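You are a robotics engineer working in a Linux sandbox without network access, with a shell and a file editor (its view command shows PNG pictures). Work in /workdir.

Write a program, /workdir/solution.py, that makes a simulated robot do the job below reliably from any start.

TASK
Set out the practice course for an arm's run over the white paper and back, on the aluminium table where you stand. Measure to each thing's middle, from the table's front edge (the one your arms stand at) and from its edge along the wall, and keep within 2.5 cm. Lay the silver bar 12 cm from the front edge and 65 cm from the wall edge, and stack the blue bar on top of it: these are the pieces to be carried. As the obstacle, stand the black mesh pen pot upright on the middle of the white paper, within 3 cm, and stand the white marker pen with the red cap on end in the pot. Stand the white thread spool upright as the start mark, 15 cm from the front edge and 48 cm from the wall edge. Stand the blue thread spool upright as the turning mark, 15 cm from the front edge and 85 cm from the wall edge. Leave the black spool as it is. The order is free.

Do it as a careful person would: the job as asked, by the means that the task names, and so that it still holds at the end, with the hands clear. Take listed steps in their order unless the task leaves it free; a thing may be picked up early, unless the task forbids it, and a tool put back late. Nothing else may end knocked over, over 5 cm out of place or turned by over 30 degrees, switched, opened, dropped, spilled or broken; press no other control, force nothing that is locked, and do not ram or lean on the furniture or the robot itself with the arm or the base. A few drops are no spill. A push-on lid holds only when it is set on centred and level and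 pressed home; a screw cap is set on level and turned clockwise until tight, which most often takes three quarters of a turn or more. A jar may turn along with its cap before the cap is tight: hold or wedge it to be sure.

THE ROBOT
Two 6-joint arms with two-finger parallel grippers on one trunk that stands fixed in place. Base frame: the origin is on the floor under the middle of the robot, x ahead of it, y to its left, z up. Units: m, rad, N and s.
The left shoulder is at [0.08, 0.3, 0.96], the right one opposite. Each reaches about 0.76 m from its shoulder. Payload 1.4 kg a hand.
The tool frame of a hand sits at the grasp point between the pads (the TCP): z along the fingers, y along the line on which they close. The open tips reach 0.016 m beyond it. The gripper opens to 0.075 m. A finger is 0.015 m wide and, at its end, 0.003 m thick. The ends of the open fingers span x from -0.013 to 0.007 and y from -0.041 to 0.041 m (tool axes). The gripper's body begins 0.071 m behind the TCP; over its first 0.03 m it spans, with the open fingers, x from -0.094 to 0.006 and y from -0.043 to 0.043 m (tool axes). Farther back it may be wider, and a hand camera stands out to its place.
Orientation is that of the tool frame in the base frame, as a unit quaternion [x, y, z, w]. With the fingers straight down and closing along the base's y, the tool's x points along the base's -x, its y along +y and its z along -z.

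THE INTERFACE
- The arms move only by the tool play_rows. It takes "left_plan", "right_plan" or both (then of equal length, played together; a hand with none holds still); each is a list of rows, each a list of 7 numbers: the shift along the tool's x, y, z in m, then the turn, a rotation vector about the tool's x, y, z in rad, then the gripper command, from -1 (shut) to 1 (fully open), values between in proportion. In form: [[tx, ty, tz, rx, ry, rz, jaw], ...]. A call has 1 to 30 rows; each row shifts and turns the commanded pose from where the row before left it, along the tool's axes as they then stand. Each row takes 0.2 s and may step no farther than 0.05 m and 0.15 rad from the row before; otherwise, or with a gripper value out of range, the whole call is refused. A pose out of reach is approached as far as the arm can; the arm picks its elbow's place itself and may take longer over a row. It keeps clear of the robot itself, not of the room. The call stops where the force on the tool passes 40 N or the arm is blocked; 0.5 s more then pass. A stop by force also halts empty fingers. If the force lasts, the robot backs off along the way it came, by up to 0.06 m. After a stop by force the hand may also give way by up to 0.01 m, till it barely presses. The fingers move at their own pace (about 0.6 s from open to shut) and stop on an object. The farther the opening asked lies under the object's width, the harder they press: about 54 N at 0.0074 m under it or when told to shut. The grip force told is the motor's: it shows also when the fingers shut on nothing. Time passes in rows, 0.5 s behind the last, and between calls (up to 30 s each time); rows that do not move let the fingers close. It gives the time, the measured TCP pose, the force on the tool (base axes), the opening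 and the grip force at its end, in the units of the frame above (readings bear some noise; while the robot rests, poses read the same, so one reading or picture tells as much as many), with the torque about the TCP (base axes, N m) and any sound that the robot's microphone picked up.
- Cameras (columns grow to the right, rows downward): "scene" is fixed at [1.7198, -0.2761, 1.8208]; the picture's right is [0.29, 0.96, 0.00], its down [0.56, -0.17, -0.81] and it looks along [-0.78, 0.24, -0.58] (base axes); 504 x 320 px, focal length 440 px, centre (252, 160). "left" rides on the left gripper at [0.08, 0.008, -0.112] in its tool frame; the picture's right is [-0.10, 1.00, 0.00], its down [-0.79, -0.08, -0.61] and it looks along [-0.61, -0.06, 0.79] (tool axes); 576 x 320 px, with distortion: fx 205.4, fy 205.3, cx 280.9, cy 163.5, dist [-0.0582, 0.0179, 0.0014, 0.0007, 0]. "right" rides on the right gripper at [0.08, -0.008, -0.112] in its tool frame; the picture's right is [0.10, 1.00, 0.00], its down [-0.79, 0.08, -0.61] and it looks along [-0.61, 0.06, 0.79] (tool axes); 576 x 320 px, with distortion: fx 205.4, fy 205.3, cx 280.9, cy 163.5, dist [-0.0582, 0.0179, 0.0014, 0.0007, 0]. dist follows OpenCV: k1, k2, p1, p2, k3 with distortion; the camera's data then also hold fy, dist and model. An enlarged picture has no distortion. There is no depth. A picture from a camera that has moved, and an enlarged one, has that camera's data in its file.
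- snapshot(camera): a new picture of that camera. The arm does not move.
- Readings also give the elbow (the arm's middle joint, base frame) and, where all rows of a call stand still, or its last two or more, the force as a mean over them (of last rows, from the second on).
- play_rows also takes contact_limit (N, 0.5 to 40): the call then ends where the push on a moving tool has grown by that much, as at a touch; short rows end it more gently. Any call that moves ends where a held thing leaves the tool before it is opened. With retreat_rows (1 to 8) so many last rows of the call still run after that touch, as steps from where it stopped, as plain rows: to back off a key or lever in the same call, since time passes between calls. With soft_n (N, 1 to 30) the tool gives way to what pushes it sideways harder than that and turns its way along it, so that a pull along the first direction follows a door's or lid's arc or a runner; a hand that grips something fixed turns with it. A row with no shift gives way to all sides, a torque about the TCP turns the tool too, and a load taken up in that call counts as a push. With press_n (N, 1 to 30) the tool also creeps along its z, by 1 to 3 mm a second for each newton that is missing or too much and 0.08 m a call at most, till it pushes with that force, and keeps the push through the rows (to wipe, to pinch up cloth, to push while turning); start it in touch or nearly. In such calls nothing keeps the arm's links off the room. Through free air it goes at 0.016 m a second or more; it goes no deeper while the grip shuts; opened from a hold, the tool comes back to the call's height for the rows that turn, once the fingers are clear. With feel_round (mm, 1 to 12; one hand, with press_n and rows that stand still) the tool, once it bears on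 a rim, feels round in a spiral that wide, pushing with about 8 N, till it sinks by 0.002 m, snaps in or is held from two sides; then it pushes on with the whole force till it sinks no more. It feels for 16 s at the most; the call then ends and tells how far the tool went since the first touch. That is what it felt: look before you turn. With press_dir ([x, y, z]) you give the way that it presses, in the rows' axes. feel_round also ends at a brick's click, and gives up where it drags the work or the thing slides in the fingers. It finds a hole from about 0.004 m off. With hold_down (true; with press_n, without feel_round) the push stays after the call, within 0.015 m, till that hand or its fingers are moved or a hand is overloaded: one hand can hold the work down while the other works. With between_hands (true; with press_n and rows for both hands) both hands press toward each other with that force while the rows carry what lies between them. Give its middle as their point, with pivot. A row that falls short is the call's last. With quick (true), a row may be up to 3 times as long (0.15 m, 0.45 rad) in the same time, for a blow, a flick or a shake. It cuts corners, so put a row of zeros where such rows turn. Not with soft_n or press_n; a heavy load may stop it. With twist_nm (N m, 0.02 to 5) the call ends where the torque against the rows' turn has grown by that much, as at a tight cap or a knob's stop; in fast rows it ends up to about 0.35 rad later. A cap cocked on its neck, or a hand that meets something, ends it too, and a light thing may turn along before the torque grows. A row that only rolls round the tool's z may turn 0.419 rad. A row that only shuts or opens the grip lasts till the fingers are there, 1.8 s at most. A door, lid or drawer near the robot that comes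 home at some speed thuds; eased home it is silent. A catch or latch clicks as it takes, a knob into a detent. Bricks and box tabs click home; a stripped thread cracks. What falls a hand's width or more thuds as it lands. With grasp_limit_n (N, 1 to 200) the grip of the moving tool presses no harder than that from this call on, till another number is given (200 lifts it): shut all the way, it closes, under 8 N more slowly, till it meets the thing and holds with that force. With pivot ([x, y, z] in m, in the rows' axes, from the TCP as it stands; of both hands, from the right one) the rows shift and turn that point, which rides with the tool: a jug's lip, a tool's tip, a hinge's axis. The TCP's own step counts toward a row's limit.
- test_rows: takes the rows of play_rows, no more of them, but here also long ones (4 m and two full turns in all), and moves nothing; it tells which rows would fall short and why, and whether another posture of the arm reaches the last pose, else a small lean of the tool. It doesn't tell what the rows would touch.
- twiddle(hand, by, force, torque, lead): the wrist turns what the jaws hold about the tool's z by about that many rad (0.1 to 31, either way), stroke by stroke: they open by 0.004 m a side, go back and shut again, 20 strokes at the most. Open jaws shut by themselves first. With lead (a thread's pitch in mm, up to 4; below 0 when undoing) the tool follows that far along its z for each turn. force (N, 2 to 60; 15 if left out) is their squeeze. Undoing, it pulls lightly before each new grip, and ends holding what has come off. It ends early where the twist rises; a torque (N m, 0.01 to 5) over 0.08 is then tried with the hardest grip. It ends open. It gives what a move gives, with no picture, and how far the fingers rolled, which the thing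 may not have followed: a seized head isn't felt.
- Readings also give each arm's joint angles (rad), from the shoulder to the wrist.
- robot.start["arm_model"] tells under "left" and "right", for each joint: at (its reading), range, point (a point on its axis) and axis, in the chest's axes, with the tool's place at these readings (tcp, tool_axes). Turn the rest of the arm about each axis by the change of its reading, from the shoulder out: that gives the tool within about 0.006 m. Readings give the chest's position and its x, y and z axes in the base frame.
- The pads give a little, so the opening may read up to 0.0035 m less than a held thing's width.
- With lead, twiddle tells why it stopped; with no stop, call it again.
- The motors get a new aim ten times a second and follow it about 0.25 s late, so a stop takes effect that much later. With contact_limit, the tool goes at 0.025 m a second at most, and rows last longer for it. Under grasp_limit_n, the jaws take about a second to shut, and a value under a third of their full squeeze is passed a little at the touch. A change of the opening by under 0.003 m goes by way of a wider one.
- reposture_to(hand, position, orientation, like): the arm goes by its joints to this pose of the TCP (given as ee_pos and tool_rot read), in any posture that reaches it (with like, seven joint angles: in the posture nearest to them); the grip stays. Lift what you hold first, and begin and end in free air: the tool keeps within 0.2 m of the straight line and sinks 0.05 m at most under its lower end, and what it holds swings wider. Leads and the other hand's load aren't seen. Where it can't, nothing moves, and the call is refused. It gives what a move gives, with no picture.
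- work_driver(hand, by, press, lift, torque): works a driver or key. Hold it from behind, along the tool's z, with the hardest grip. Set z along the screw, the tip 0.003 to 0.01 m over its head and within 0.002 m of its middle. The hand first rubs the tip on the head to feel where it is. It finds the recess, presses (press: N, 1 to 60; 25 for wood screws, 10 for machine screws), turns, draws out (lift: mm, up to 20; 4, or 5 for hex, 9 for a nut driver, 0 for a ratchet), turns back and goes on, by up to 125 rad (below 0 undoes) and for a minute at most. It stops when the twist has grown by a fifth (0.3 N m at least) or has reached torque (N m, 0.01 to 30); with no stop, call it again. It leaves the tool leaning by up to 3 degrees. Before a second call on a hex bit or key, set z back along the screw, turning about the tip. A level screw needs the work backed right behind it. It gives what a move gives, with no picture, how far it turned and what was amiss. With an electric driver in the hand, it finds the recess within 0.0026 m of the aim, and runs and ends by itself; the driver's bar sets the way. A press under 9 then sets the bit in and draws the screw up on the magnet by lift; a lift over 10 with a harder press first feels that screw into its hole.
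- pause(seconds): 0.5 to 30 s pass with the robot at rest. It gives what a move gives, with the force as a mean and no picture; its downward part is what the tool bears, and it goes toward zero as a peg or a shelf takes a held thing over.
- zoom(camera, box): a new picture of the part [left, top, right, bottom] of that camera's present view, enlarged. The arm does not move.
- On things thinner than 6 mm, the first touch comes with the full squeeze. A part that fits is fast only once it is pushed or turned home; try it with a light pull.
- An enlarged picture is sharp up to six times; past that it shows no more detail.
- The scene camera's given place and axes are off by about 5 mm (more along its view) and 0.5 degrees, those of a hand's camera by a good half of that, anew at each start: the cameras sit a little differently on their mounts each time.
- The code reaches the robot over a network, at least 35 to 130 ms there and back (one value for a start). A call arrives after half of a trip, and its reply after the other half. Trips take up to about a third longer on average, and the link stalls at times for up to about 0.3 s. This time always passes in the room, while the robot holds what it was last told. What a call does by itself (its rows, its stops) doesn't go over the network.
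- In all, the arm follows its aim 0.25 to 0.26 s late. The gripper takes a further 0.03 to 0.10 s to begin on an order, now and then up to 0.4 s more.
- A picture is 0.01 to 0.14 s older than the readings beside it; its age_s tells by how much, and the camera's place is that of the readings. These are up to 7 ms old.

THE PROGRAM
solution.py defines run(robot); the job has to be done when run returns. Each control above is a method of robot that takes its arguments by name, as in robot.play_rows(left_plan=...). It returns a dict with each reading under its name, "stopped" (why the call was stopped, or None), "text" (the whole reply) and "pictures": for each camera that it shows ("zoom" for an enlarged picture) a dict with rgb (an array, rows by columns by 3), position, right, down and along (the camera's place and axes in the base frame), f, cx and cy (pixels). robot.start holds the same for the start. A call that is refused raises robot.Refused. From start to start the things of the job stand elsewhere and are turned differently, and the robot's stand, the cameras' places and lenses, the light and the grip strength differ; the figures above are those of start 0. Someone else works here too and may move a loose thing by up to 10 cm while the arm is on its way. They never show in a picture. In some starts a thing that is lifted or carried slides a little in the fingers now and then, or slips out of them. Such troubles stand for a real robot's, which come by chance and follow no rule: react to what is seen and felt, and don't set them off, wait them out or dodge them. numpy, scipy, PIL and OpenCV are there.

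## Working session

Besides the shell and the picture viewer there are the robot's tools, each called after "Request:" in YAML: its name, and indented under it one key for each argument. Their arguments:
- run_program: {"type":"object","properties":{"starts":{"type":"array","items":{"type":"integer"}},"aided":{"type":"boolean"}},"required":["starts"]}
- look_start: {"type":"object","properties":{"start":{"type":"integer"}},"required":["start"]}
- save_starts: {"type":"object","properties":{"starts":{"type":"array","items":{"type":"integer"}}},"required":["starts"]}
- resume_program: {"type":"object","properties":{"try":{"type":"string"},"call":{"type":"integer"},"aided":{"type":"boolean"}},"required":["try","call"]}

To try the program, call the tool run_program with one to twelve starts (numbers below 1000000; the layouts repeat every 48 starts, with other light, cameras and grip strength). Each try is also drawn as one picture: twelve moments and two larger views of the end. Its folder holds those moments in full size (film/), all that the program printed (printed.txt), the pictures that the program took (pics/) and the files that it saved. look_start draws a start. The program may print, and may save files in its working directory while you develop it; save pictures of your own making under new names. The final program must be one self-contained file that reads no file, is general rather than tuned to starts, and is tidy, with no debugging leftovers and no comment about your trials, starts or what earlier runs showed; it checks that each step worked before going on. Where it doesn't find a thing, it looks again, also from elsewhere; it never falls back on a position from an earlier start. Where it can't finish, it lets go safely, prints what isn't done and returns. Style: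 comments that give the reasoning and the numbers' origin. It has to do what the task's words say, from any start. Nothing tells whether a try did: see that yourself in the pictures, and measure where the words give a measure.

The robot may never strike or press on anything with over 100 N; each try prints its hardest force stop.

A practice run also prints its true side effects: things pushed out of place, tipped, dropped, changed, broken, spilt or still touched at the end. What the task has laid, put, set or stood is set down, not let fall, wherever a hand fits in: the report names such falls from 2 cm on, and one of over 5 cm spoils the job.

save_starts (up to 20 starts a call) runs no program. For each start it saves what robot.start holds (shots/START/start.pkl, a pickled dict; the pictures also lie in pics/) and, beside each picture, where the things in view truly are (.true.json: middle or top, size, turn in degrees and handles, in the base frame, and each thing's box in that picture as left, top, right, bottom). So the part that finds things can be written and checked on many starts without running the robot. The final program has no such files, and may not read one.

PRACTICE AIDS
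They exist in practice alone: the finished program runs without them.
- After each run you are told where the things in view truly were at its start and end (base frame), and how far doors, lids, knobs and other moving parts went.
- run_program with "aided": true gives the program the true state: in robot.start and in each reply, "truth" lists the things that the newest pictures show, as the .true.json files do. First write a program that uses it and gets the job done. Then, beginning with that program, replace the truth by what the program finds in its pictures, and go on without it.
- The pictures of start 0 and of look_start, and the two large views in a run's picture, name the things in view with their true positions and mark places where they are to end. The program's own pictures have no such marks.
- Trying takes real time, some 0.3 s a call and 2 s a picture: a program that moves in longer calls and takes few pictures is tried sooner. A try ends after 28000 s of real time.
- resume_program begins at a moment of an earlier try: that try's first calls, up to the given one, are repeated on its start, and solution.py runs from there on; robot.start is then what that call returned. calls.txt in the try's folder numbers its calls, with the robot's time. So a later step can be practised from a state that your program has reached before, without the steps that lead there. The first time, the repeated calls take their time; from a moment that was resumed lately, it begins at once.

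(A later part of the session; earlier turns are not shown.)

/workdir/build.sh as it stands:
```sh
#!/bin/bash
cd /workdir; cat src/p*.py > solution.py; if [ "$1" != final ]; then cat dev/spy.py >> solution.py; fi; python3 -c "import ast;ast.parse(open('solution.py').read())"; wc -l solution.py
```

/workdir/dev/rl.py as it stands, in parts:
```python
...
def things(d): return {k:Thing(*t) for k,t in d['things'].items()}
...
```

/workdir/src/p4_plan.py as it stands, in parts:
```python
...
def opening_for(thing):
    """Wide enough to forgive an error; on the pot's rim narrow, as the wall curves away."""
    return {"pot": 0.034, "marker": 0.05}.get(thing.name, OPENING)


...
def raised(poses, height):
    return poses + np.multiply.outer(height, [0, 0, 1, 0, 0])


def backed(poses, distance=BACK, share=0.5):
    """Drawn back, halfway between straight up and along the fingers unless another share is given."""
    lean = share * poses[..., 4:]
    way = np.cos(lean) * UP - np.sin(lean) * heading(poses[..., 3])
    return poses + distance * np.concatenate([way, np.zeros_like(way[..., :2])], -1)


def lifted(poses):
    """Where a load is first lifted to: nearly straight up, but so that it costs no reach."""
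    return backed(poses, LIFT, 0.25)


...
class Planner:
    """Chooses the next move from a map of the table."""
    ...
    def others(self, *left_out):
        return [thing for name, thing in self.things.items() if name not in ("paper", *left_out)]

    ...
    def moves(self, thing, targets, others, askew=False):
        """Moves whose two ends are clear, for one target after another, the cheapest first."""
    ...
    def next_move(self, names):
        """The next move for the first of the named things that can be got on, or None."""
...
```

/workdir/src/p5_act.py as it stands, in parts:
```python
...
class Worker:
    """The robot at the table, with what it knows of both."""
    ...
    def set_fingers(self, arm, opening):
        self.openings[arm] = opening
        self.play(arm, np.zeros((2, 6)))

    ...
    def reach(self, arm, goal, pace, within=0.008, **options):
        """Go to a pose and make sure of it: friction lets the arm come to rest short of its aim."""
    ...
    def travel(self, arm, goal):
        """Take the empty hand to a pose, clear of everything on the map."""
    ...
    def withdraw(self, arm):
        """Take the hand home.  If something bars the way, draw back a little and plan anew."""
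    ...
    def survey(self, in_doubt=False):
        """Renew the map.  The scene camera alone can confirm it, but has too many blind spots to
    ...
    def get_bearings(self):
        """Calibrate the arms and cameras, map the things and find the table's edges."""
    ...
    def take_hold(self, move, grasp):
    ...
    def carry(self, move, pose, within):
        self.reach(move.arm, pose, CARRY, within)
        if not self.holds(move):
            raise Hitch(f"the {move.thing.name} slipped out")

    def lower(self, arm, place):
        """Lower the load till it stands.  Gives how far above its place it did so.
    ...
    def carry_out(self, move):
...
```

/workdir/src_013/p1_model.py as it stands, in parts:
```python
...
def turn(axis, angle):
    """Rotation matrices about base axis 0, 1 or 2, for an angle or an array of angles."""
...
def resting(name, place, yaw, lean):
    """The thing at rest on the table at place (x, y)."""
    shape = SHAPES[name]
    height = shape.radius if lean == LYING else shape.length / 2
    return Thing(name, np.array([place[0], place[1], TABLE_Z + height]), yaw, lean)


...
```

```bash
cd /workdir; cat > dev/exp_pot.py <<'E'

# ======== experiment: many releases of the pot on the paper
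def _truth(w):
    r=w.robot.snapshot(camera='scene'); return {t['name']:t for t in r['truth']}
def _pt(w):
    T=_truth(w); p=T.get('pen pot',{}); return np.array(p.get('centre',[0,0,0])),p.get('tilt'),np.array(T['sheet of paper']['centre'])
def _work(self):
    self.get_bearings(); self.planner=P=Planner(self.arms,self.table,self.things)
    for _ in range(8):
        move=P.next_move(['silver bar','pot'])
        if not move: break
        try: self.carry_out(move)
        except Hitch as h: print('#hitch',h)
        self.withdraw(move.arm); self.survey()
    c,_,pc=_pt(self); bias=(self.things['pot'].centre-c)*[1,1,0]
    g=np.random.default_rng(int(c[0]*1e4)); last=None
    for k in range(36):
        c,tilt,pc=_pt(self)
        if tilt>20: print('toppled'); break
        pot=self.things['pot']=resting('pot',c+bias,0.,STANDING)
        target=resting('pot',pc+bias+np.r_[g.normal(size=2)*.005,0],0.,STANDING)
        if k%6==0: P.arms=[self.arms[k//6%2]]
        ms=list(P.moves(pot,[target],P.others('pot')))
        if not ms: P.arms=self.arms; ms=list(P.moves(pot,[target],P.others('pot')))
        if not ms: print('out of reach',k); break
        move=ms[g.integers(len(ms))]; move.way=[move.above]; arm=move.arm
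        if last and last is not arm: self.withdraw(last)
        last=arm; self.openings[arm]=opening_for(pot)
        try:
            self.travel(arm,backed(move.grasp)); self.take_hold(move,move.grasp)
            self.carry(move,lifted(move.grasp),.007); self.carry(move,move.above,.003)
            low=self.lower(arm,move.place)
        except Hitch as h: print('#hitch',h); low=np.nan
        S=[_pt(self)]; pose=self.pose(arm); rel=(S[0][0]+bias-pose[:3])@turn(2,pose[3])
        self.set_fingers(arm,opening_for(pot)); S.append(_pt(self))
        with suppress(Hitch):
            pose=self.pose(arm)
            self.reach(arm,raised(pose,LIFT),2*CREEP,within=.005); S.append(_pt(self))
            self.reach(arm,backed(pose),CARRY)
        S.append(_pt(self))
        big=max(np.linalg.norm(s[0]-S[0][0]) for s in S)>.02
        print(('EVENT ' if big else '#')+f"CYC {k} {arm.side[0]} y{np.degrees(pose[3]):.0f} t{np.degrees(pose[4]):.0f} h{1000*(move.grasp[2]-.85):.0f} low {1000*low:.0f} rel {(1000*rel).round()} tilt {S[0][1]} paper {(1000*(S[0][0]-S[0][2])[:2]).round()}",' '.join(f"{(1000*(b[0]-a[0])).round()}/{b[1]}" for a,b in zip(S,S[1:])))
Worker.work=_work
_peek=lambda *a:None
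E
./build.sh; cat dev/exp_pot.py >> solution.py
```

```text
1797 solution.py
```

Request:
run_program:
  starts: [1,11,18,6,29,3]
  aided: true

```text
start 1: the program ran to its end; ended at 1237 s after 1079 calls; force stops 0; side effects: paper was pushed out of place; picture: runs/016_start1/film.png
truly, at the start (base frame, m): raw aluminium bar middle [0.667, 0.05, 0.863], turned -87.0 degrees; aluminium table top top [0.822, 0.096, 0.85], turned -90.0 degrees; finished anodised bar middle [0.544, 0.287, 0.862], turned 40.0 degrees; pen pot middle [0.598, -0.197, 0.899], turned -89.0 degrees; sheet of paper middle [0.668, 0.052, 0.85]; marker pen middle [0.381, 0.201, 0.859], turned -148.0 degrees; part-used thread spool middle [0.41, -0.114, 0.895], turned 13.0 degrees; part-used thread spool middle [0.468, -0.236, 0.895], turned -15.0 degrees; thread spool middle [0.597, 0.445, 0.895], turned -90.0 degrees; computer plug middle [0.38, -0.6, 0.838], turned -90.0 degrees; power lead middle [0.586, -0.601, 0.836]
truly, at the end (base frame, m): raw aluminium bar middle [0.432, 0.043, 0.862], turned -90.0 degrees; aluminium table top top [0.822, 0.096, 0.85], turned -90.0 degrees; finished anodised bar middle [0.544, 0.287, 0.862], turned 40.0 degrees; pen pot middle [0.601, 0.094, 0.899], turned -134.0 degrees; sheet of paper middle [0.592, 0.09, 0.85]; part-used thread spool middle [0.41, -0.114, 0.895], turned 13.0 degrees; part-used thread spool middle [0.468, -0.236, 0.895], turned -15.0 degrees; thread spool middle [0.597, 0.445, 0.895], turned -90.0 degrees
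truly, parts that move: main switch turns from 0 (shut) to 90 (open) degrees: 90 at the start, 90 to 90 on the way, 90 at the end; feeder ram slides from 0 (shut) to 124 (open) mm: 0 at the start, 0 to 0 on the way, 0 at the end
EVENT CYC 0 l y-7 t52 h88 low 5 rel [  1. -36. -43.] tilt 3 paper [6. 1.] [10. -3. -2.]/0 [ 9. -9.  0.]/0 [0. 0. 0.]/0
EVENT CYC 2 l y-21 t51 h88 low -0 rel [ -4. -39. -35.] tilt 2 paper [-3.  7.] [ 26. -20.  -4.]/10 [-3.  8. -6.]/0 [0. 0. 0.]/0
Not in place: blue bar, white spool, pot, blue spool, marker

start 11: the program ran to its end; ended at 244 s after 194 calls; force stops 0; side effects: pen pot tipped; pen pot was let fall 3 cm into its place; picture: runs/016_start11/film.png
truly, at the start (base frame, m): raw aluminium bar middle [0.668, 0.096, 0.863], turned -87.0 degrees; aluminium table top top [0.822, 0.146, 0.85], turned -90.0 degrees; finished anodised bar middle [0.585, 0.362, 0.862], turned -63.0 degrees; pen pot middle [0.582, -0.187, 0.899], turned -173.0 degrees; sheet of paper middle [0.668, 0.102, 0.85]; marker pen middle [0.431, 0.158, 0.859], turned -162.0 degrees; part-used thread spool middle [0.404, -0.024, 0.895], turned -115.0 degrees; part-used thread spool middle [0.433, -0.249, 0.895], turned 110.0 degrees; computer plug middle [0.38, -0.55, 0.838], turned -90.0 degrees; thread spool middle [0.597, 0.495, 0.895], turned -90.0 degrees; main switch middle [0.22, 0.58, 0.748], turned to 90.0 degrees (shut 0.0, open 90.0); power lead middle [0.586, -0.551, 0.836]; keyboard lead middle [0.624, -0.603, 0.82]
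truly, at the end (base frame, m): raw aluminium bar middle [0.429, 0.092, 0.862], turned -90.0 degrees; aluminium table top top [0.822, 0.146, 0.85], turned -90.0 degrees; finished anodised bar middle [0.585, 0.362, 0.862], turned -63.0 degrees; pen pot middle [0.768, 0.115, 0.89], turned 138.0 degrees; sheet of paper middle [0.647, 0.113, 0.85]; marker pen middle [0.431, 0.158, 0.859], turned -162.0 degrees; part-used thread spool middle [0.404, -0.024, 0.895], turned -115.0 degrees; part-used thread spool middle [0.433, -0.249, 0.895], turned 110.0 degrees; computer plug middle [0.38, -0.55, 0.838], turned -90.0 degrees; thread spool middle [0.597, 0.495, 0.895], turned -90.0 degrees
truly, parts that move: main switch turns from 0 (shut) to 90 (open) degrees: 90 at the start, 90 to 90 on the way, 90 at the end; feeder ram slides from 0 (shut) to 124 (open) mm: 0 at the start, 0 to 0 on the way, 0 at the end
EVENT CYC 1 l y-18 t45 h88 low 0 rel [ -4.  34. -36.] tilt 2 paper [ 0. -7.] [115.  19. -11.]/90 [ 11. -11.   0.]/90 [0. 0. 0.]/90
toppled
Not in place: blue bar, white spool, blue spool, marker

start 18: the program ran to its end; ended at 819 s after 651 calls; force stops 0; side effects: pen pot tipped; picture: runs/016_start18/film.png
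truly, at the start (base frame, m): raw aluminium bar middle [0.663, 0.093, 0.863], turned -88.0 degrees; aluminium table top top [0.822, 0.146, 0.85], turned -90.0 degrees; finished anodised bar middle [0.621, 0.372, 0.862], turned -28.0 degrees; pen pot middle [0.68, -0.159, 0.899], turned -179.0 degrees; sheet of paper middle [0.668, 0.102, 0.85]; marker pen middle [0.446, 0.161, 0.859], turned 98.0 degrees; part-used thread spool middle [0.413, -0.125, 0.895], turned -22.0 degrees; part-used thread spool middle [0.452, -0.335, 0.895], turned 123.0 degrees; computer plug middle [0.38, -0.55, 0.838], turned -90.0 degrees; thread spool middle [0.597, 0.495, 0.895], turned -90.0 degrees; power lead middle [0.586, -0.551, 0.836]; keyboard lead middle [0.624, -0.603, 0.82]
truly, at the end (base frame, m): raw aluminium bar middle [0.434, 0.089, 0.862], turned -91.0 degrees; aluminium table top top [0.822, 0.146, 0.85], turned -90.0 degrees; finished anodised bar middle [0.621, 0.372, 0.862], turned -28.0 degrees; pen pot middle [0.613, 0.115, 0.89], turned 108.0 degrees; sheet of paper middle [0.624, 0.103, 0.85]; marker pen middle [0.428, 0.38, 0.859], turned 22.0 degrees; part-used thread spool middle [0.413, -0.125, 0.895], turned -22.0 degrees; part-used thread spool middle [0.452, -0.335, 0.895], turned 123.0 degrees; thread spool middle [0.597, 0.495, 0.895], turned -90.0 degrees
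truly, parts that move: main switch turns from 0 (shut) to 90 (open) degrees: 90 at the start, 90 to 90 on the way, 90 at the end; feeder ram slides from 0 (shut) to 124 (open) mm: 0 at the start, 0 to 0 on the way, 0 at the end
EVENT CYC 0 l y-19 t52 h88 low 4 rel [ -1. -38. -39.] tilt 6 paper [12. -3.] [ 27. -29.   9.]/36 [ 40. -23. -13.]/0 [0. 0. 0.]/0
EVENT CYC 1 l y-19 t66 h96 low 5 rel [  5. -39. -48.] tilt 7 paper [23. -9.] [  20. -157.   -5.]/0 [0. 0. 0.]/0 [0. 0. 0.]/0
EVENT CYC 15 l y-23 t42 h88 low -0 rel [ -2. -41. -37.] tilt 3 paper [ 6. -2.] [27. -9.  8.]/18 [ -3.   9. -10.]/0 [0. 0. 0.]/0
EVENT CYC 18 r y51 t53 h92 low 0 rel [ -3. -34. -42.] tilt 1 paper [-9.  1.] [21. 21.  8.]/59 [  3.  -7. -18.]/90 [-3.  8.  0.]/90
toppled
Not in place: blue bar, white spool, pot, blue spool, marker

start 6: the program ran to its end; ended at 300 s after 243 calls; force stops 0; side effects: pen pot tipped; picture: runs/016_start6/film.png
truly, at the start (base frame, m): raw aluminium bar middle [0.663, 0.104, 0.863], turned -88.0 degrees; aluminium table top top [0.822, 0.146, 0.85], turned -90.0 degrees; finished anodised bar middle [0.608, 0.304, 0.862], turned 141.0 degrees; pen pot middle [0.681, -0.122, 0.899], turned -6.0 degrees; sheet of paper middle [0.668, 0.102, 0.85]; marker pen middle [0.473, 0.206, 0.859], turned -91.0 degrees; part-used thread spool middle [0.411, -0.128, 0.895], turned 35.0 degrees; part-used thread spool middle [0.467, -0.346, 0.895], turned -102.0 degrees; computer plug middle [0.38, -0.55, 0.838], turned -90.0 degrees; thread spool middle [0.597, 0.495, 0.895], turned -90.0 degrees; power lead middle [0.586, -0.551, 0.836]; keyboard lead middle [0.624, -0.603, 0.82]
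truly, at the end (base frame, m): raw aluminium bar middle [0.429, 0.096, 0.862], turned -89.0 degrees; aluminium table top top [0.822, 0.146, 0.85], turned -90.0 degrees; finished anodised bar middle [0.608, 0.304, 0.862], turned 141.0 degrees; pen pot middle [0.646, 0.121, 0.89], turned -38.0 degrees; sheet of paper middle [0.629, 0.115, 0.85]; marker pen middle [0.472, 0.206, 0.859], turned -92.0 degrees; part-used thread spool middle [0.411, -0.128, 0.895], turned 35.0 degrees; part-used thread spool middle [0.467, -0.346, 0.895], turned -102.0 degrees; computer plug middle [0.38, -0.55, 0.838], turned -90.0 degrees; thread spool middle [0.597, 0.495, 0.895], turned -90.0 degrees
truly, parts that move: main switch turns from 0 (shut) to 90 (open) degrees: 90 at the start, 90 to 90 on the way, 90 at the end
EVENT CYC 4 l y-34 t46 h88 low 11 rel [  3.  34. -47.] tilt 5 paper [ 12. -15.] [ 22.  21. -12.]/90 [-8.  6.  0.]/90 [0. 0. 0.]/90
toppled
Not in place: blue bar, white spool, pot, blue spool, marker

start 29: the program ran to its end; ended at 880 s after 719 calls; force stops 0; side effects: pen pot tipped; paper was pushed out of place; pen pot was let fall 3 cm into its place; picture: runs/016_start29/film.png
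truly, at the start (base frame, m): raw aluminium bar middle [0.665, 0.049, 0.863], turned -87.0 degrees; aluminium table top top [0.822, 0.096, 0.85], turned -90.0 degrees; finished anodised bar middle [0.592, 0.272, 0.862], turned 58.0 degrees; pen pot middle [0.604, -0.2, 0.899], turned 179.0 degrees; sheet of paper middle [0.668, 0.052, 0.85]; marker pen middle [0.419, 0.142, 0.859], turned 32.0 degrees; part-used thread spool middle [0.422, -0.067, 0.895], turned -139.0 degrees; part-used thread spool middle [0.48, -0.215, 0.895], turned -43.0 degrees; thread spool middle [0.597, 0.445, 0.895], turned -90.0 degrees; computer plug middle [0.38, -0.6, 0.838], turned -90.0 degrees; power lead middle [0.586, -0.601, 0.836]; keyboard lead middle [0.624, -0.653, 0.82]
truly, at the end (base frame, m): raw aluminium bar middle [0.43, 0.049, 0.862], turned -90.0 degrees; aluminium table top top [0.822, 0.096, 0.85], turned -90.0 degrees; finished anodised bar middle [0.592, 0.272, 0.862], turned 58.0 degrees; pen pot middle [0.647, 0.117, 0.89], turned -150.0 degrees; sheet of paper middle [0.591, 0.011, 0.85]; marker pen middle [0.419, 0.142, 0.859], turned 32.0 degrees; part-used thread spool middle [0.422, -0.067, 0.895], turned -139.0 degrees; part-used thread spool middle [0.48, -0.215, 0.895], turned -43.0 degrees
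truly, parts that move: main switch turns from 0 (shut) to 90 (open) degrees: 90 at the start, 90 to 90 on the way, 90 at the end; feeder ram slides from 0 (shut) to 124 (open) mm: 0 at the start, 0 to 0 on the way, 0 at the end
EVENT CYC 22 r y46 t56 h92 low 2 rel [  2.  39. -42.] tilt 4 paper [ 3. 13.] [ 44.  89. -12.]/90 [12.  6.  0.]/90 [0. 0. 0.]/90
toppled
Not in place: blue bar, white spool, pot, blue spool, marker

start 3: the program ran to its end; ended at 1316 s after 1117 calls; force stops 0; side effects: paper was pushed out of place; picture: runs/016_start3/film.png
truly, at the start (base frame, m): raw aluminium bar middle [0.67, 0.096, 0.863], turned -87.0 degrees; aluminium table top top [0.822, 0.146, 0.85], turned -90.0 degrees; finished anodised bar middle [0.557, 0.392, 0.862], turned -83.0 degrees; pen pot middle [0.559, -0.186, 0.899], turned -172.0 degrees; sheet of paper middle [0.668, 0.102, 0.85]; marker pen middle [0.423, 0.233, 0.859], turned 70.0 degrees; part-used thread spool middle [0.432, -0.074, 0.895], turned 25.0 degrees; part-used thread spool middle [0.448, -0.351, 0.895], turned -12.0 degrees; computer plug middle [0.38, -0.55, 0.838], turned -90.0 degrees; thread spool middle [0.597, 0.495, 0.895], turned -90.0 degrees; main switch middle [0.22, 0.58, 0.748], turned to 90.0 degrees (shut 0.0, open 90.0); power lead middle [0.586, -0.551, 0.836]; keyboard lead middle [0.624, -0.603, 0.82]
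truly, at the end (base frame, m): raw aluminium bar middle [0.427, 0.097, 0.862], turned -90.0 degrees; aluminium table top top [0.822, 0.146, 0.85], turned -90.0 degrees; finished anodised bar middle [0.557, 0.392, 0.862], turned -83.0 degrees; pen pot middle [0.592, 0.1, 0.899], turned -19.0 degrees; sheet of paper middle [0.589, 0.108, 0.85]; marker pen middle [0.423, 0.233, 0.859], turned 70.0 degrees; part-used thread spool middle [0.432, -0.074, 0.895], turned 25.0 degrees; part-used thread spool middle [0.448, -0.351, 0.895], turned -12.0 degrees; main switch middle [0.22, 0.58, 0.748], turned to 90.0 degrees (shut 0.0, open 90.0); thread spool middle [0.597, 0.495, 0.895], turned -90.0 degrees
truly, parts that move: main switch turns from 0 (shut) to 90 (open) degrees: 90 at the start, 90 to 90 on the way, 90 at the end
EVENT CYC 9 r y33 t61 h96 low 19 rel [ -1. -31. -48.] tilt 1 paper [ 3. -1.] [  4.  -6. -23.]/0 [0. 0. 0.]/0 [0. 0. 0.]/0
EVENT CYC 22 r y52 t57 h92 low 25 rel [ -2. -31. -43.] tilt 1 paper [-11.   8.] [  4.  -1. -35.]/0 [0. 0. 0.]/0 [0. 0. 0.]/0
EVENT CYC 26 l y-21 t39 h88 low -0 rel [ -3. -39. -37.] tilt 2 paper [-6.  8.] [ 33. -32.   5.]/29 [  2.  -3. -13.]/0 [0. 0. 0.]/0
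Not in place: blue bar, white spool, pot, blue spool, marker
```

```bash
cd /workdir; grep -h CYC runs/016_start18/dbg.txt | cut -c1-150; grep -h CYC runs/016_start3/dbg.txt | head -14| cut -c1-150; grep -B9 'EVENT CYC 9\|EVENT CYC 22' runs/016_start3/dbg.txt | cut -c1-170; grep -h "fingers 0.000" runs/016_start18/dbg.txt | head -5
```

```text
EVENT CYC 0 l y-19 t52 h88 low 4 rel [ -1. -38. -39.] tilt 6 paper [12. -3.] [ 27. -29.   9.]/36 [ 40. -23. -13.]/0 [0. 0. 0.]/0
EVENT CYC 1 l y-19 t66 h96 low 5 rel [  5. -39. -48.] tilt 7 paper [23. -9.] [  20. -157.   -5.]/0 [0. 0. 0.]/0 [0. 0. 0.]/0
#CYC 2 l y-50 t64 h96 low -0 rel [ -4.  31. -48.] tilt 1 paper [ -2. -10.] [-1.  0. -1.]/0 [0. 0. 0.]/0 [0. 0. 0.]/0
#CYC 3 l y-19 t40 h88 low -0 rel [ -3.  35. -36.] tilt 3 paper [-8.  3.] [ 0.  0. -6.]/0 [0. 0. 0.]/0 [0. 0. 0.]/0
#CYC 4 l y-20 t42 h88 low 1 rel [ -0.  37. -37.] tilt 4 paper [ 1. -6.] [-1.  1. -3.]/0 [0. 0. 0.]/0 [0. 0. 0.]/0
#CYC 5 l y-20 t42 h88 low 0 rel [ -1.  34. -36.] tilt 4 paper [-2. -6.] [ 1.  1. -3.]/0 [0. 0. 0.]/0 [0. 0. 0.]/0
#CYC 6 r y21 t66 h96 low 2 rel [  0.  38. -47.] tilt 2 paper [ 8. 20.] [ 0.  1. -2.]/0 [0. 0. 0.]/0 [0. 0. 0.]/0
#CYC 7 r y35 t62 h96 low -0 rel [  1. -37. -45.] tilt 3 paper [16.  5.] [ 1.  0. -2.]/0 [0. 0. 0.]/0 [0. 0. 0.]/0
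#CYC 8 r y35 t61 h96 low 1 rel [  2.  37. -46.] tilt 3 paper [19.  3.] [ 1.  0. -2.]/0 [0. 0. 0.]/0 [0. 0. 0.]/0
#CYC 9 r y35 t60 h96 low 4 rel [  3.  40. -50.] tilt 2 paper [7. 6.] [-1.  0. -1.]/0 [0. 0. 0.]/0 [0. 0. 0.]/0
#CYC 10 r y35 t57 h92 low -2 rel [ -3.  35. -38.] tilt 4 paper [5. 7.] [ 2.  2. -3.]/0 [0. 0. 0.]/0 [0. 0. 0.]/0
#CYC 11 r y35 t54 h92 low 2 rel [ -3.  37. -44.] tilt 1 paper [-8. -4.] [ 0. -1. -1.]/0 [0. 0. 0.]/0 [0. 0. 0.]/0
#CYC 12 l y-38 t35 h88 low -5 rel [ -3.  35. -32.] tilt 3 paper [-12.   1.] [ 1.  1. -2.]/0 [0. 0. 0.]/0 [0. 0. 0.]/0
#CYC 13 l y-8 t35 h88 low -6 rel [ -4. -37. -31.] tilt 2 paper [-10.   7.] [ 2. -2. -2.]/0 [0. 0. 0.]/0 [0. 0. 0.]/0
#CYC 14 l y-23 t41 h88 low -1 rel [ -2.  35. -36.] tilt 3 paper [-2. -1.] [ 1.  0. -2.]/0 [0. 0. 0.]/0 [0. 0. 0.]/0
EVENT CYC 15 l y-23 t42 h88 low -0 rel [ -2. -41. -37.] tilt 3 paper [ 6. -2.] [27. -9.  8.]/18 [ -3.   9. -10.]/0 [0. 0. 0.]/0
#CYC 16 l y-21 t45 h88 low 1 rel [ -2. -40. -38.] tilt 2 paper [-11.  13.] [ 2. -2. -8.]/0 [0. 0. 0.]/0 [0. 0. 0.]/0
#CYC 17 l y-8 t36 h88 low 1 rel [ -3. -38. -39.] tilt 1 paper [-4. -8.] [ 0.  0. -1.]/0 [0. 0. 0.]/0 [0. 0. 0.]/0
EVENT CYC 18 r y51 t53 h92 low 0 rel [ -3. -34. -42.] tilt 1 paper [-9.  1.] [21. 21.  8.]/59 [  3.  -7. -18.]/90 [-3.  8.  0.]/90
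#CYC 0 l y-19 t52 h88 low 1 rel [ -1. -38. -36.] tilt 5 paper [18. -8.] [ 2.  0. -4.]/0 [0. 0. 0.]/0 [0. 0. 0.]/0
#CYC 1 l y-19 t51 h88 low 13 rel [ -5.  34. -38.] tilt 2 paper [-2. -2.] [  5.   0. -19.]/0 [0. 0. 0.]/0 [0. 0. 0.]/0
#CYC 2 l y-19 t47 h88 low -1 rel [ -3. -37. -36.] tilt 3 paper [-5.  1.] [ 1. -1. -2.]/0 [0. 0. 0.]/0 [0. 0. 0.]/0
#CYC 3 l y-33 t45 h88 low 0 rel [ -4.  35. -38.] tilt 1 paper [-2.  8.] [ 0.  0. -1.]/0 [0. 0. 0.]/0 [0. 0. 0.]/0
#CYC 4 l y-5 t47 h88 low 2 rel [ -2. -35. -39.] tilt 2 paper [  1. -10.] [-1. -2. -2.]/0 [0. 0. 0.]/0 [0. 0. 0.]/0
#CYC 5 l y-33 t45 h88 low -6 rel [ -7.  32. -32.] tilt 1 paper [-11.   2.] [-1.  1. -4.]/0 [0. 0. 0.]/0 [0. 0. 0.]/0
#CYC 6 r y20 t70 h100 low 4 rel [  7.  40. -50.] tilt 8 paper [24. 22.] [ 3.  3. -5.]/0 [0. 0. 0.]/0 [0. 0. 0.]/0
#CYC 7 r y19 t70 h100 low -1 rel [  0.  39. -47.] tilt 6 paper [12. 11.] [ 2. 11. -4.]/0 [0. 0. 0.]/0 [0. 0. 0.]/0
#CYC 8 r y35 t60 h96 low 1 rel [ -2.  40. -47.] tilt 1 paper [11.  6.] [17.  6. -1.]/0 [0. 0. 0.]/0 [0. 0. 0.]/0
EVENT CYC 9 r y33 t61 h96 low 19 rel [ -1. -31. -48.] tilt 1 paper [ 3. -1.] [  4.  -6. -23.]/0 [0. 0. 0.]/0 [0. 0. 0.]/0
#CYC 10 r y33 t57 h92 low 4 rel [ -0. -33. -46.] tilt 2 paper [-1. -8.] [ 1. -1. -1.]/0 [0. 0. 0.]/0 [0. 0. 0.]/0
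#CYC 11 r y35 t55 h96 low 1 rel [ -1. -35. -47.] tilt 1 paper [3. 9.] [ 1.  0. -1.]/0 [0. 0. 0.]/0 [0. 0. 0.]/0
#CYC 12 l y-24 t41 h88 low 0 rel [ -1.  36. -37.] tilt 3 paper [ -2. -11.] [ 0.  0. -2.]/0 [0. 0. 0.]/0 [0. 0. 0.]/0
#CYC 13 l y-23 t42 h88 low -1 rel [ -2. -37. -36.] tilt 2 paper [-9.  1.] [ 1. -1. -2.]/0 [0. 0. 0.]/0 [0. 0. 0.]/0
  #377 r go [0.579 0.09  0.974] y33 t60 err(ahead,side,up)[ 0.3 -0.3  1.5] [-0.2  0.2] F[6.  5.6 0.6] w5.9 g57  
  #378 r go [0.579 0.09  0.965] y33 t60 err(ahead,side,up)[ 1.4 -1.2  7.9] [-0.3  0.7] F[ 2.4  2.  -0.1] w5.9 g57  CL
  #379 r go [0.579 0.09  0.963] y33 t60 err(ahead,side,up)[-0.9 -0.8  0.8] [-0.2  0.1] F[2.5 2.1 1.1] w5.9 g56  CL
  #380 r go [0.579 0.09  0.954] y33 t60 err(ahead,side,up)[ 1.  -0.6 10.5] [-0.1  0.7] F[ 0.6  0.6 -0.1] w5.9 g57  CL
  #381 r go [0.58  0.09  0.979] y33 t61 err(ahead,side,up)[ 0.  -0.5 -8.8] [-0.1 -0.5] F[-6.2 -4.4 -2.6] w5.9 g57  
  #381 LOWERED 18.7
  #382 r fingers 0.034 -> w33.8 grip 0.1 z0.9718 F[-3.9 -2.8 -1.2]
  #383 r go [0.582 0.09  1.   ] y33 t61 err(ahead,side,up)[ 2.   0.8 -0.2] [0.1 0.8] F[-5.1 -2.9 -2.9] w33.8 g0  
  #384 r go [0.55  0.069 1.036] y33 t61 err(ahead,side,up)[ 2.  -0.4  0.6] [0.4 0.6] F[6.7 4.3 0.9] w33.8 g0  
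EVENT CYC 9 r y33 t61 h96 low 19 rel [ -1. -31. -48.] tilt 1 paper [ 3. -1.] [  4.  -6. -23.]/0 [0. 0. 0.]/0 [0. 0. 0.]/0
--
  #648 r go [0.551 0.119 0.962] y52 t55 err(ahead,side,up)[-0.3  1.3  5.7] [0.1 0.5] F[ 3.5  3.  -0.3] w7.5 g56  CL
  #649 r go [0.551 0.119 0.957] y52 t55 err(ahead,side,up)[ 0.7 -0.   9.2] [0.3 0.7] F[-6.8 -4.3 -3.5] w7.5 g56  CL
  #650 r go [0.552 0.12  0.976] y52 t56 err(ahead,side,up)[ 0.4 -0.1  0.3] [-0.   0.3] F[-12.1  -8.   -5.4] w7.5 g57  
  #650 LOWERED 24.6
  #651 r fingers 0.034 -> w33.5 grip 0.1 z0.9795 F[-3.4 -1.4 -1.5]
  #652 r go [0.553 0.121 1.007] y52 t57 err(ahead,side,up)[ 1.1 -0.9  9. ] [-0.   1.4] F[-8.9 -5.9 -3.7] w33.5 g0  
  #653 r go [0.553 0.121 1.007] y52 t57 err(ahead,side,up)[1.1 0.2 1.9] [0.1 0.2] F[2.4 2.1 2.5] w33.5 g0  
  #654 r go [0.532 0.093 1.046] y52 t57 err(ahead,side,up)[  5.5   0.9 -12.4] [-0.1 -1. ] F[6.5 4.8 2.5] w33.5 g0  
  #655 r go [0.532 0.093 1.046] y52 t57 err(ahead,side,up)[-3.8 -0.6 -4.7] [-0.  -0.9] F[ 0.6  2.9 -0.7] w33.5 g0  
EVENT CYC 22 r y52 t57 h92 low 25 rel [ -2. -31. -43.] tilt 1 paper [-11.   8.] [  4.  -1. -35.]/0 [0. 0. 0.]/0 [0. 0. 0.]/0
  #47 l fingers 0.000 -> w15.8 grip 58.2 z0.8672 F[-0.6  0.5  2.2]
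  #90 l fingers 0.000 -> w24.5 grip 57.9 z0.8710 F[-4.3  2.5 -0.3]
  #131 r fingers 0.000 -> w3.2 grip 57.6 z0.9531 F[-4.7 -1.  -0.2]
  #166 l fingers 0.000 -> w7.4 grip 58.2 z0.9403 F[-8.1  1.1 -0.6]
  #185 l fingers 0.000 -> w7.8 grip 57.7 z0.9492 F[ 2.  -0.7  1.6]
```

```bash
cd /workdir; wc src/*.py; cat src/p5_act.py
```

```text
  327  1752 13291 src/p1_model.py
  395  2711 21225 src/p2_vision.py
  148  1011  8028 src/p3_calib.py
  489  3282 26109 src/p4_plan.py
  378  2136 18621 src/p5_act.py
 1737 10892 87274 total


# ---------------------------------------------------------------------------- acting

def lookout(x, y, yaw, tilt):
    """A pose for the left hand, high over the table; the right hand's is its mirror image."""
    return np.array([x, y, HIGH, yaw * DEG, tilt * DEG])


MIRROR = np.array([1, -1, 1, -1, 1])
HOME = lookout(0.168, 0.468, 57, 15)    # beside the robot, out of the scene camera's way
CORNER_LOOKOUTS = [lookout(0.30, 0.50, 45, 15), lookout(0.32, 0.44, 55, 20)]
# Near and far and from both sides, so that the error of every joint shows.
LOOKOUTS = [lookout(0.37, 0.26, -12, 15), lookout(0.43, 0.31, -58, 25), lookout(0.52, 0.17, -18, 40),
            lookout(0.39, 0.12, 28, 25), lookout(0.39, 0.06, -33, 24)]
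# For a thing that those do not show: along the front edge, towards the side, and far out.
MORE_LOOKOUTS = [lookout(0.28, 0.14, -20, 0), lookout(0.28, 0.36, 15, 0), lookout(0.46, 0.40, 25, 20),
                 lookout(0.56, 0.24, -45, 35)]

TRAVEL, CARRY, CREEP = 0.028, 0.016, 0.005      # mean step of a row
TRIES = 8       # moves for one thing's sake; with things in its way it needs up to four
TOUCH = 14      # N; the joints' friction alone changes the reading by up to about 10


class Hitch(Exception):
    """A step did not go as planned.  moved names the things whose places are in doubt."""

    def __init__(self, reason, moved=()):
        super().__init__(reason)
        self.moved = set(moved)


class Worker:
    """The robot at the table, with what it knows of both."""

    def __init__(self, robot):
        self.robot = robot
        self.readings = dict(robot.start)
        self.arms = [Arm(side, robot.start["arm_model"][side]) for side in ("left", "right")]
        self.openings = {arm: OPENING for arm in self.arms}     # as commanded; 0 while gripping
        self.tiles = tiles(View(robot.start["pictures"]["scene"]))
        self.scene_camera = None
        self.table = None
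        self.things = {}
        self.planner = None
        self.false_alarms = set()   # things that seemed to have moved, but had not

    def call(self, tool, **arguments):
        reply = getattr(self.robot, tool)(**arguments)
        self.readings.update(reply)
        return reply

    # ------------------------------------------------------------------------ moving

    def pose(self, arm):
        """Where the tool truly is, as (x, y, z, yaw, tilt)."""
        tcp, axes = arm.true(*arm.read(self.readings))
        yaw = np.arctan2(-axes[0, 1], axes[1, 1])
        return np.r_[tcp, yaw, np.arctan2(axes[:, 2] @ heading(yaw), -axes[2, 2])]

    def width(self, arm):
        return self.readings[arm.side + "_grip_width"]

    def play(self, arm, steps, **options):
        jaw = 2 * self.openings[arm] / OPENING - 1
        rows = [[*map(float, step), float(jaw)] for step in steps]
        return self.call("play_rows", **{arm.side + "_plan": rows}, **options)["stopped"]

    def set_fingers(self, arm, opening):
        self.openings[arm] = opening
        self.play(arm, np.zeros((2, 6)))

    def go(self, arm, goal, pace, **options):
        """Go straight to a pose, easing in and out.  Gives why the move was stopped, if it was.

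        The rows span the way from the measured pose, so the arm's sag is made up for.
        """
        start = self.pose(arm)
        count = int(max(np.linalg.norm((goal - start)[:3]),
                        np.linalg.norm((goal - start)[3:]) / 3.2) / pace) + 2
        if count > 30:
            return self.go(arm, (start + goal) / 2, pace, **options) or self.go(arm, goal, pace, **options)
        shares = np.linspace(0, 1, count + 1)[1:, None]
        poses = start + shares ** 2 * (3 - 2 * shares) * (goal - start)
        frames = [arm.read(self.readings), *zip(*arm.command(poses[:, :3], tool_axes(poses)))]
        return self.play(arm, [
            np.r_[(after - before) @ axes, Rotation.from_matrix(axes.T @ turned).as_rotvec()]
            for (before, axes), (after, turned) in zip(frames, frames[1:])], **options)

    def reach(self, arm, goal, pace, within=0.008, **options):
        """Go to a pose and make sure of it: friction lets the arm come to rest short of its aim."""
        for _ in range(4):
            stopped = self.go(arm, goal, pace, **options)
            if stopped:
                raise Hitch(f"the {arm.side} arm was stopped: {stopped}")
            off = np.linalg.norm((self.pose(arm) - goal) * [1, 1, 1, 0.07, 0.04])
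            if off < within:
                return
            pace = CREEP    # a quick short step would set the soft arm swinging
        if off > within + 0.008:
            raise Hitch(f"the {arm.side} arm stays {off:.3f} m off its aim")

    def travel(self, arm, goal):
        """Take the empty hand to a pose, clear of everything on the map."""
        way = [goal]
        if self.planner:
            way = route(arm, self.table, self.planner.others(), self.pose(arm), goal,
                        hand_spheres(self.openings[arm]), loaded=False)
        if way is None:
            raise Hitch(f"no clear way for the {arm.side} hand")
        for pose in way:
            self.reach(arm, pose, TRAVEL)

    def withdraw(self, arm):
        """Take the hand home.  If something bars the way, draw back a little and plan anew."""
        for tries_left in (2, 1, 0):
            try:
                self.travel(arm, HOME * MIRROR ** (arm.sign < 0))
                break
            except Hitch:
                if not tries_left:
                    raise
                self.go(arm, backed(self.pose(arm), BACK / 2), CARRY)
        if self.openings[arm] < OPENING:
            self.set_fingers(arm, OPENING)

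    # ------------------------------------------------------------------------ looking

    def scene_view(self):
        view = stitch([self.call("zoom", camera="scene", box=box)["pictures"]["zoom"]
                       for box in self.tiles])
        if self.scene_camera:
            view.place, view.axes = self.scene_camera
        for arm in self.arms:
            for piece in arm_pieces(arm, self.readings):
                view.cover(view.blind, piece, 2)
        return view

    def hand_view(self, arm):
        picture = self.call("snapshot", camera=arm.side)["pictures"][arm.side]
        return HandView(picture, arm, self.readings)

    def tour(self, arm, lookouts):
        """Hand pictures from high over the table."""
        views = []
        for pose in lookouts:
            self.reach(arm, pose * MIRROR ** (arm.sign < 0), TRAVEL, within=0.015)
            views.append(self.hand_view(arm))
        self.withdraw(arm)
        return views

    def on_table(self, places):
        """Which places could hold a loose thing within reach."""
        if self.table is None:
            return (places[:, 0] > 0.28) & (places[:, 0] < 0.84) & (abs(places[:, 1] - 0.07) < 0.6)
        front, wall, _ = self.table.measure(places).T
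        return ((front > 0.005) & (front < 0.56) & (wall > 0.01) & (wall < TABLE_WIDTH - 0.01)
                & (room(self.table, [], places[:, None]) > 0.02))

    def take_stock(self, views, expected, anywhere=False):
        """What the views show: first the things that are where expected, then, if so asked, the rest."""
        found = {}
        for area in (None, self.on_table)[:1 + anywhere]:
            for name in SHAPES:
                known = found if area else {**expected, **found}
                others = [thing for thing in known.values() if thing.name != name]
                thing = name not in found and locate(views, name, others, expected.get(name), area)
                if thing:
                    found[name] = thing
                # The blue bar all but hides the silver one, but could not lie that high without it.
                if thing and on_top(thing):
                    silver = expected.get("silver bar")
                    found["silver bar"] = (silver if silver and bears(silver, thing)
                                           else resting("silver bar", thing.centre, thing.yaw, LYING))
            potted = any(map(in_pot, expected.values()))
            for view in views if "pot" in found and (potted or area) else ():
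                if "marker" not in found and (marker := marker_in_pot(view, found["pot"])):
                    found["marker"] = marker
        return found

    def survey(self, in_doubt=False):
        """Renew the map.  The scene camera alone can confirm it, but has too many blind spots to
        tell where a thing has gone: for that the hand cameras look as well."""
        expected, hands = dict(self.things), []
        found = {} if in_doubt else self.take_stock([self.scene_view()], expected)
        for lookouts in (LOOKOUTS, MORE_LOOKOUTS):
            if not found.keys() >= {"paper", *ORDER}:
                hands += [view for arm in self.arms for view in self.tour(arm, lookouts)]
                found = self.take_stock([self.scene_view(), *hands], expected, anywhere=True)
        self.things.clear()
        # Paper and black spool are not handled, so if they are not seen, they are only hidden.
        self.things.update({name: expected[name] for name in ("paper", "black spool") if name in expected})
        self.things.update(found)

    def get_bearings(self):
        """Calibrate the arms and cameras, map the things and find the table's edges."""
        left, right = self.arms
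        # Both hands start close over the table: up by 0.145 m, and back by 0.04 m to stay in reach.
        rise = [[0.01, 0, -0.036, 0, 0, 0, 1]] * 4
        self.call("play_rows", left_plan=rise, right_plan=rise)
        self.withdraw(right)
        hands = self.tour(left, CORNER_LOOKOUTS[:1] + LOOKOUTS) + self.tour(right, LOOKOUTS)
        scene = self.scene_view()
        self.things, sightings = calibrate(scene, hands, self.arms, self.take_stock([scene], {}, True))
        for arm in self.arms:
            if sum(view is not scene and view.arm is arm for view, _, _ in sightings) < 8:
                raise Hitch(f"the {arm.side} hand's camera sees too little to calibrate the arm")
        self.scene_camera = scene.place, scene.axes
        self.table = (find_table(hands[0], scene, self.things)
                      or find_table(self.tour(left, CORNER_LOOKOUTS[1:])[0], scene, self.things))
        if self.table is None:
            raise Hitch("the table's corner is not to be seen")
        self.things = self.take_stock([scene, *hands], self.things, anywhere=True)
        if len(self.things) < len(SHAPES):
            self.survey(in_doubt=True)
        if "paper" not in self.things:
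            raise Hitch("the white paper is not to be seen")

    def strays(self, held=None):
        """Names of the things that the scene camera no longer shows where the map has them."""
        view, names = self.scene_view(), set()
        things = {**self.things, held.name: held} if held else self.things
        for name, thing in things.items():
            under = name == "silver bar" and any(map(on_top, self.things.values()))
            if thing is held or under or thing.lean not in thing.shape.rests:
                continue
            others = [other for other in things.values() if other is not thing]
            fit = refine([view], thing, others)
            if fit.visible > 0.6 and (fit.support < 0.5 or fit.thing.away(thing) > 0.012):
                names.add(name)
        return names

    def expect_none(self, strays):
        if strays - self.false_alarms:
            raise Hitch("no longer where it was: " + ", ".join(sorted(strays)), strays)

    # ------------------------------------------------------------------------ handling

    def aim(self, move):
        """From just before the thing, see that all is as mapped.  Gives the corrected grasp."""
        thing = move.thing
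        strays = self.strays()
        seen = locate([self.hand_view(move.arm)], thing.name, self.planner.others(thing.name), thing,
                      lambda places: apart(places, thing.centre) < 0.02)
        twist = wrap(seen.yaw - thing.yaw, thing.shape.period) * thing.lying if seen else 0.0
        if not seen or seen.lean != thing.lean or seen.away(thing) > 0.016 or abs(twist) > 10 * DEG:
            strays.add(thing.name)
            seen, twist = thing, 0.0
        self.expect_none(strays)
        # The camera looks along the table, so it judges sideways better than the map, but not ahead.
        sideways = heading(move.grasp[3] + np.pi / 2)
        shift = seen.centre - thing.centre + (turn(2, twist) - np.eye(3)) @ (move.grasp[:3] - thing.centre)
        return move.grasp + np.r_[(shift @ sideways) * sideways, twist, 0]

    def holds(self, move):
        """Whether the fingers stand as far apart as the thing is thick."""
        thick = 0.004 if move.thing.name == "pot" else 2 * move.thing.shape.radius
        return max(thick - 0.008, 0.0006) < self.width(move.arm) < thick + 0.012

    def sees_cap(self, move):
        """Whether the held marker's cap is within about 25 mm of where the grip should have it."""
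        view, pose, marker = self.hand_view(move.arm), self.pose(move.arm), move.thing
        ridge = marker.centre + np.outer(np.linspace(0.028, 0.062, 12), marker.axes[:, 2]) + 0.008 * UP
        ridge = pose[:3] + (ridge - move.grasp[:3]) @ tool_axes(move.grasp) @ tool_axes(pose).T
        return np.mean(sample(view.cue("red"), view.pixels(ridge)) > 0.6 * FULL_CONTRAST["red"]) >= 0.5

    def take_hold(self, move, grasp):
        arm = move.arm
        self.reach(arm, backed(grasp, 0.4 * BACK), CARRY, within=0.004)
        self.reach(arm, grasp, CREEP, within=0.0025)
        self.set_fingers(arm, 0.0)
        if not self.holds(move):
            raise Hitch(f"the fingers closed to {self.width(arm):.3f} m on the {move.thing.name}")
        # The marker is as thick all along.  Held too low, it would have far to fall in the pot.
        if in_pot(move.target) and not self.sees_cap(move):
            self.expect_none({"marker"})

    def carry(self, move, pose, within):
        self.reach(move.arm, pose, CARRY, within)
        if not self.holds(move):
            raise Hitch(f"the {move.thing.name} slipped out")

    def lower(self, arm, place):
        """Lower the load till it stands.  Gives how far above its place it did so.

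        The force reading is too coarse for so light a touch, but the arm is soft: the load stands
        when the arm no longer follows a step down.  At the outset friction holds it back too, by
        up to 40 mm of steps.  In the end the steps that it has not followed are taken back, or the
        hand would sink by as much when it opens.
        """
        start = height = self.pose(arm)[2]
        owed = 0.0
        for _ in range(24):
            before = height
            stopped = self.go(arm, np.r_[place[:2], before - 0.01, place[3:]], CREEP, contact_limit=TOUCH)
            height = self.pose(arm)[2]
            owed = 0.0 if stopped else owed + 0.01 - (before - height)    # a stop resets the arm's aim
            under_way = start - height > 0.004 or owed > 0.045
            if (under_way and before - height < 0.0015) or height < place[2] - 0.012:
                break
        self.go(arm, raised(self.pose(arm), max(owed - 0.005, 0)), CREEP)
        return height - place[2]

    def deliver(self, move, grasp):
        """Carry the held thing to its place and stand it there, or else back where it was."""
        arm, name, passed = move.arm, move.thing.name, []
        try:
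            for pose in [lifted(grasp), *move.way]:
                self.carry(move, pose, 0.007)
                passed.append(pose)
            self.carry(move, move.above, 0.003)
            over_place = replace(move.target, centre=move.target.centre + (move.above - move.place)[:3])
            self.expect_none(self.strays(over_place))
            # A thing that has slid in the fingers stands early, but not by as much as 45 mm.
            if not -0.012 < self.lower(arm, move.place) < 0.045:
                raise Hitch(f"the {name} did not come to stand where it should")
            if in_pot(move.target):     # beside the pot it would feel the same
                self.expect_none(self.strays(move.target))
            self.things[name] = move.outcome
        except Hitch:
            if self.holds(move):
                self.put_back(move, passed[::-1], grasp)
            raise

    def put_back(self, move, way, grasp):
        with suppress(Hitch):
            for pose in way:
                self.carry(move, pose, 0.007)
        if self.holds(move):
            self.lower(move.arm, np.r_[self.pose(move.arm)[:2], grasp[2], self.pose(move.arm)[3:]])

    def let_go(self, arm, opening):
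        """Open, rise and only then draw back: friction delays the rising, and a finger might hook."""
        self.set_fingers(arm, opening)
        pose = self.pose(arm)
        with suppress(Hitch):
            self.reach(arm, raised(pose, LIFT), 2 * CREEP, within=0.005)
            self.reach(arm, backed(pose), CARRY)

    def carry_out(self, move):
        arm, opening = move.arm, opening_for(move.thing)
        self.openings[arm] = opening
        self.travel(arm, backed(move.grasp))
        grasp = self.aim(move)
        try:
            self.take_hold(move, grasp)
            self.deliver(move, grasp)
        finally:
            self.let_go(arm, opening)

    def work(self):
        self.get_bearings()
        self.planner = Planner(self.arms, self.table, self.things)
        tries = Counter()
        while move := self.planner.next_move([name for name in ORDER if tries[name] < TRIES]):
            tries[self.planner.made_way_for or move.thing.name] += 1
            before, doubted = dict(self.things), set()
            try:
                self.carry_out(move)
                self.false_alarms.clear()
            except Hitch as hitch:
                print("Looking again:", hitch)
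                doubted = hitch.moved
                self.planner.failed.append(move)
            self.withdraw(move.arm)
            self.survey(in_doubt=bool(doubted))
            self.false_alarms |= {name for name in doubted & set(self.things)
                                  if self.things[name].away(before[name]) < 0.008}


def run(robot):
    worker = Worker(robot)
    try:
        worker.work()
    except (Hitch, robot.Refused) as error:
        print("Stopped:", error)
    undone = [name for name in ORDER if not (worker.planner and worker.planner.done(name))]
    print("Not in place: " + ", ".join(undone) if undone else "The course is set out.")
```

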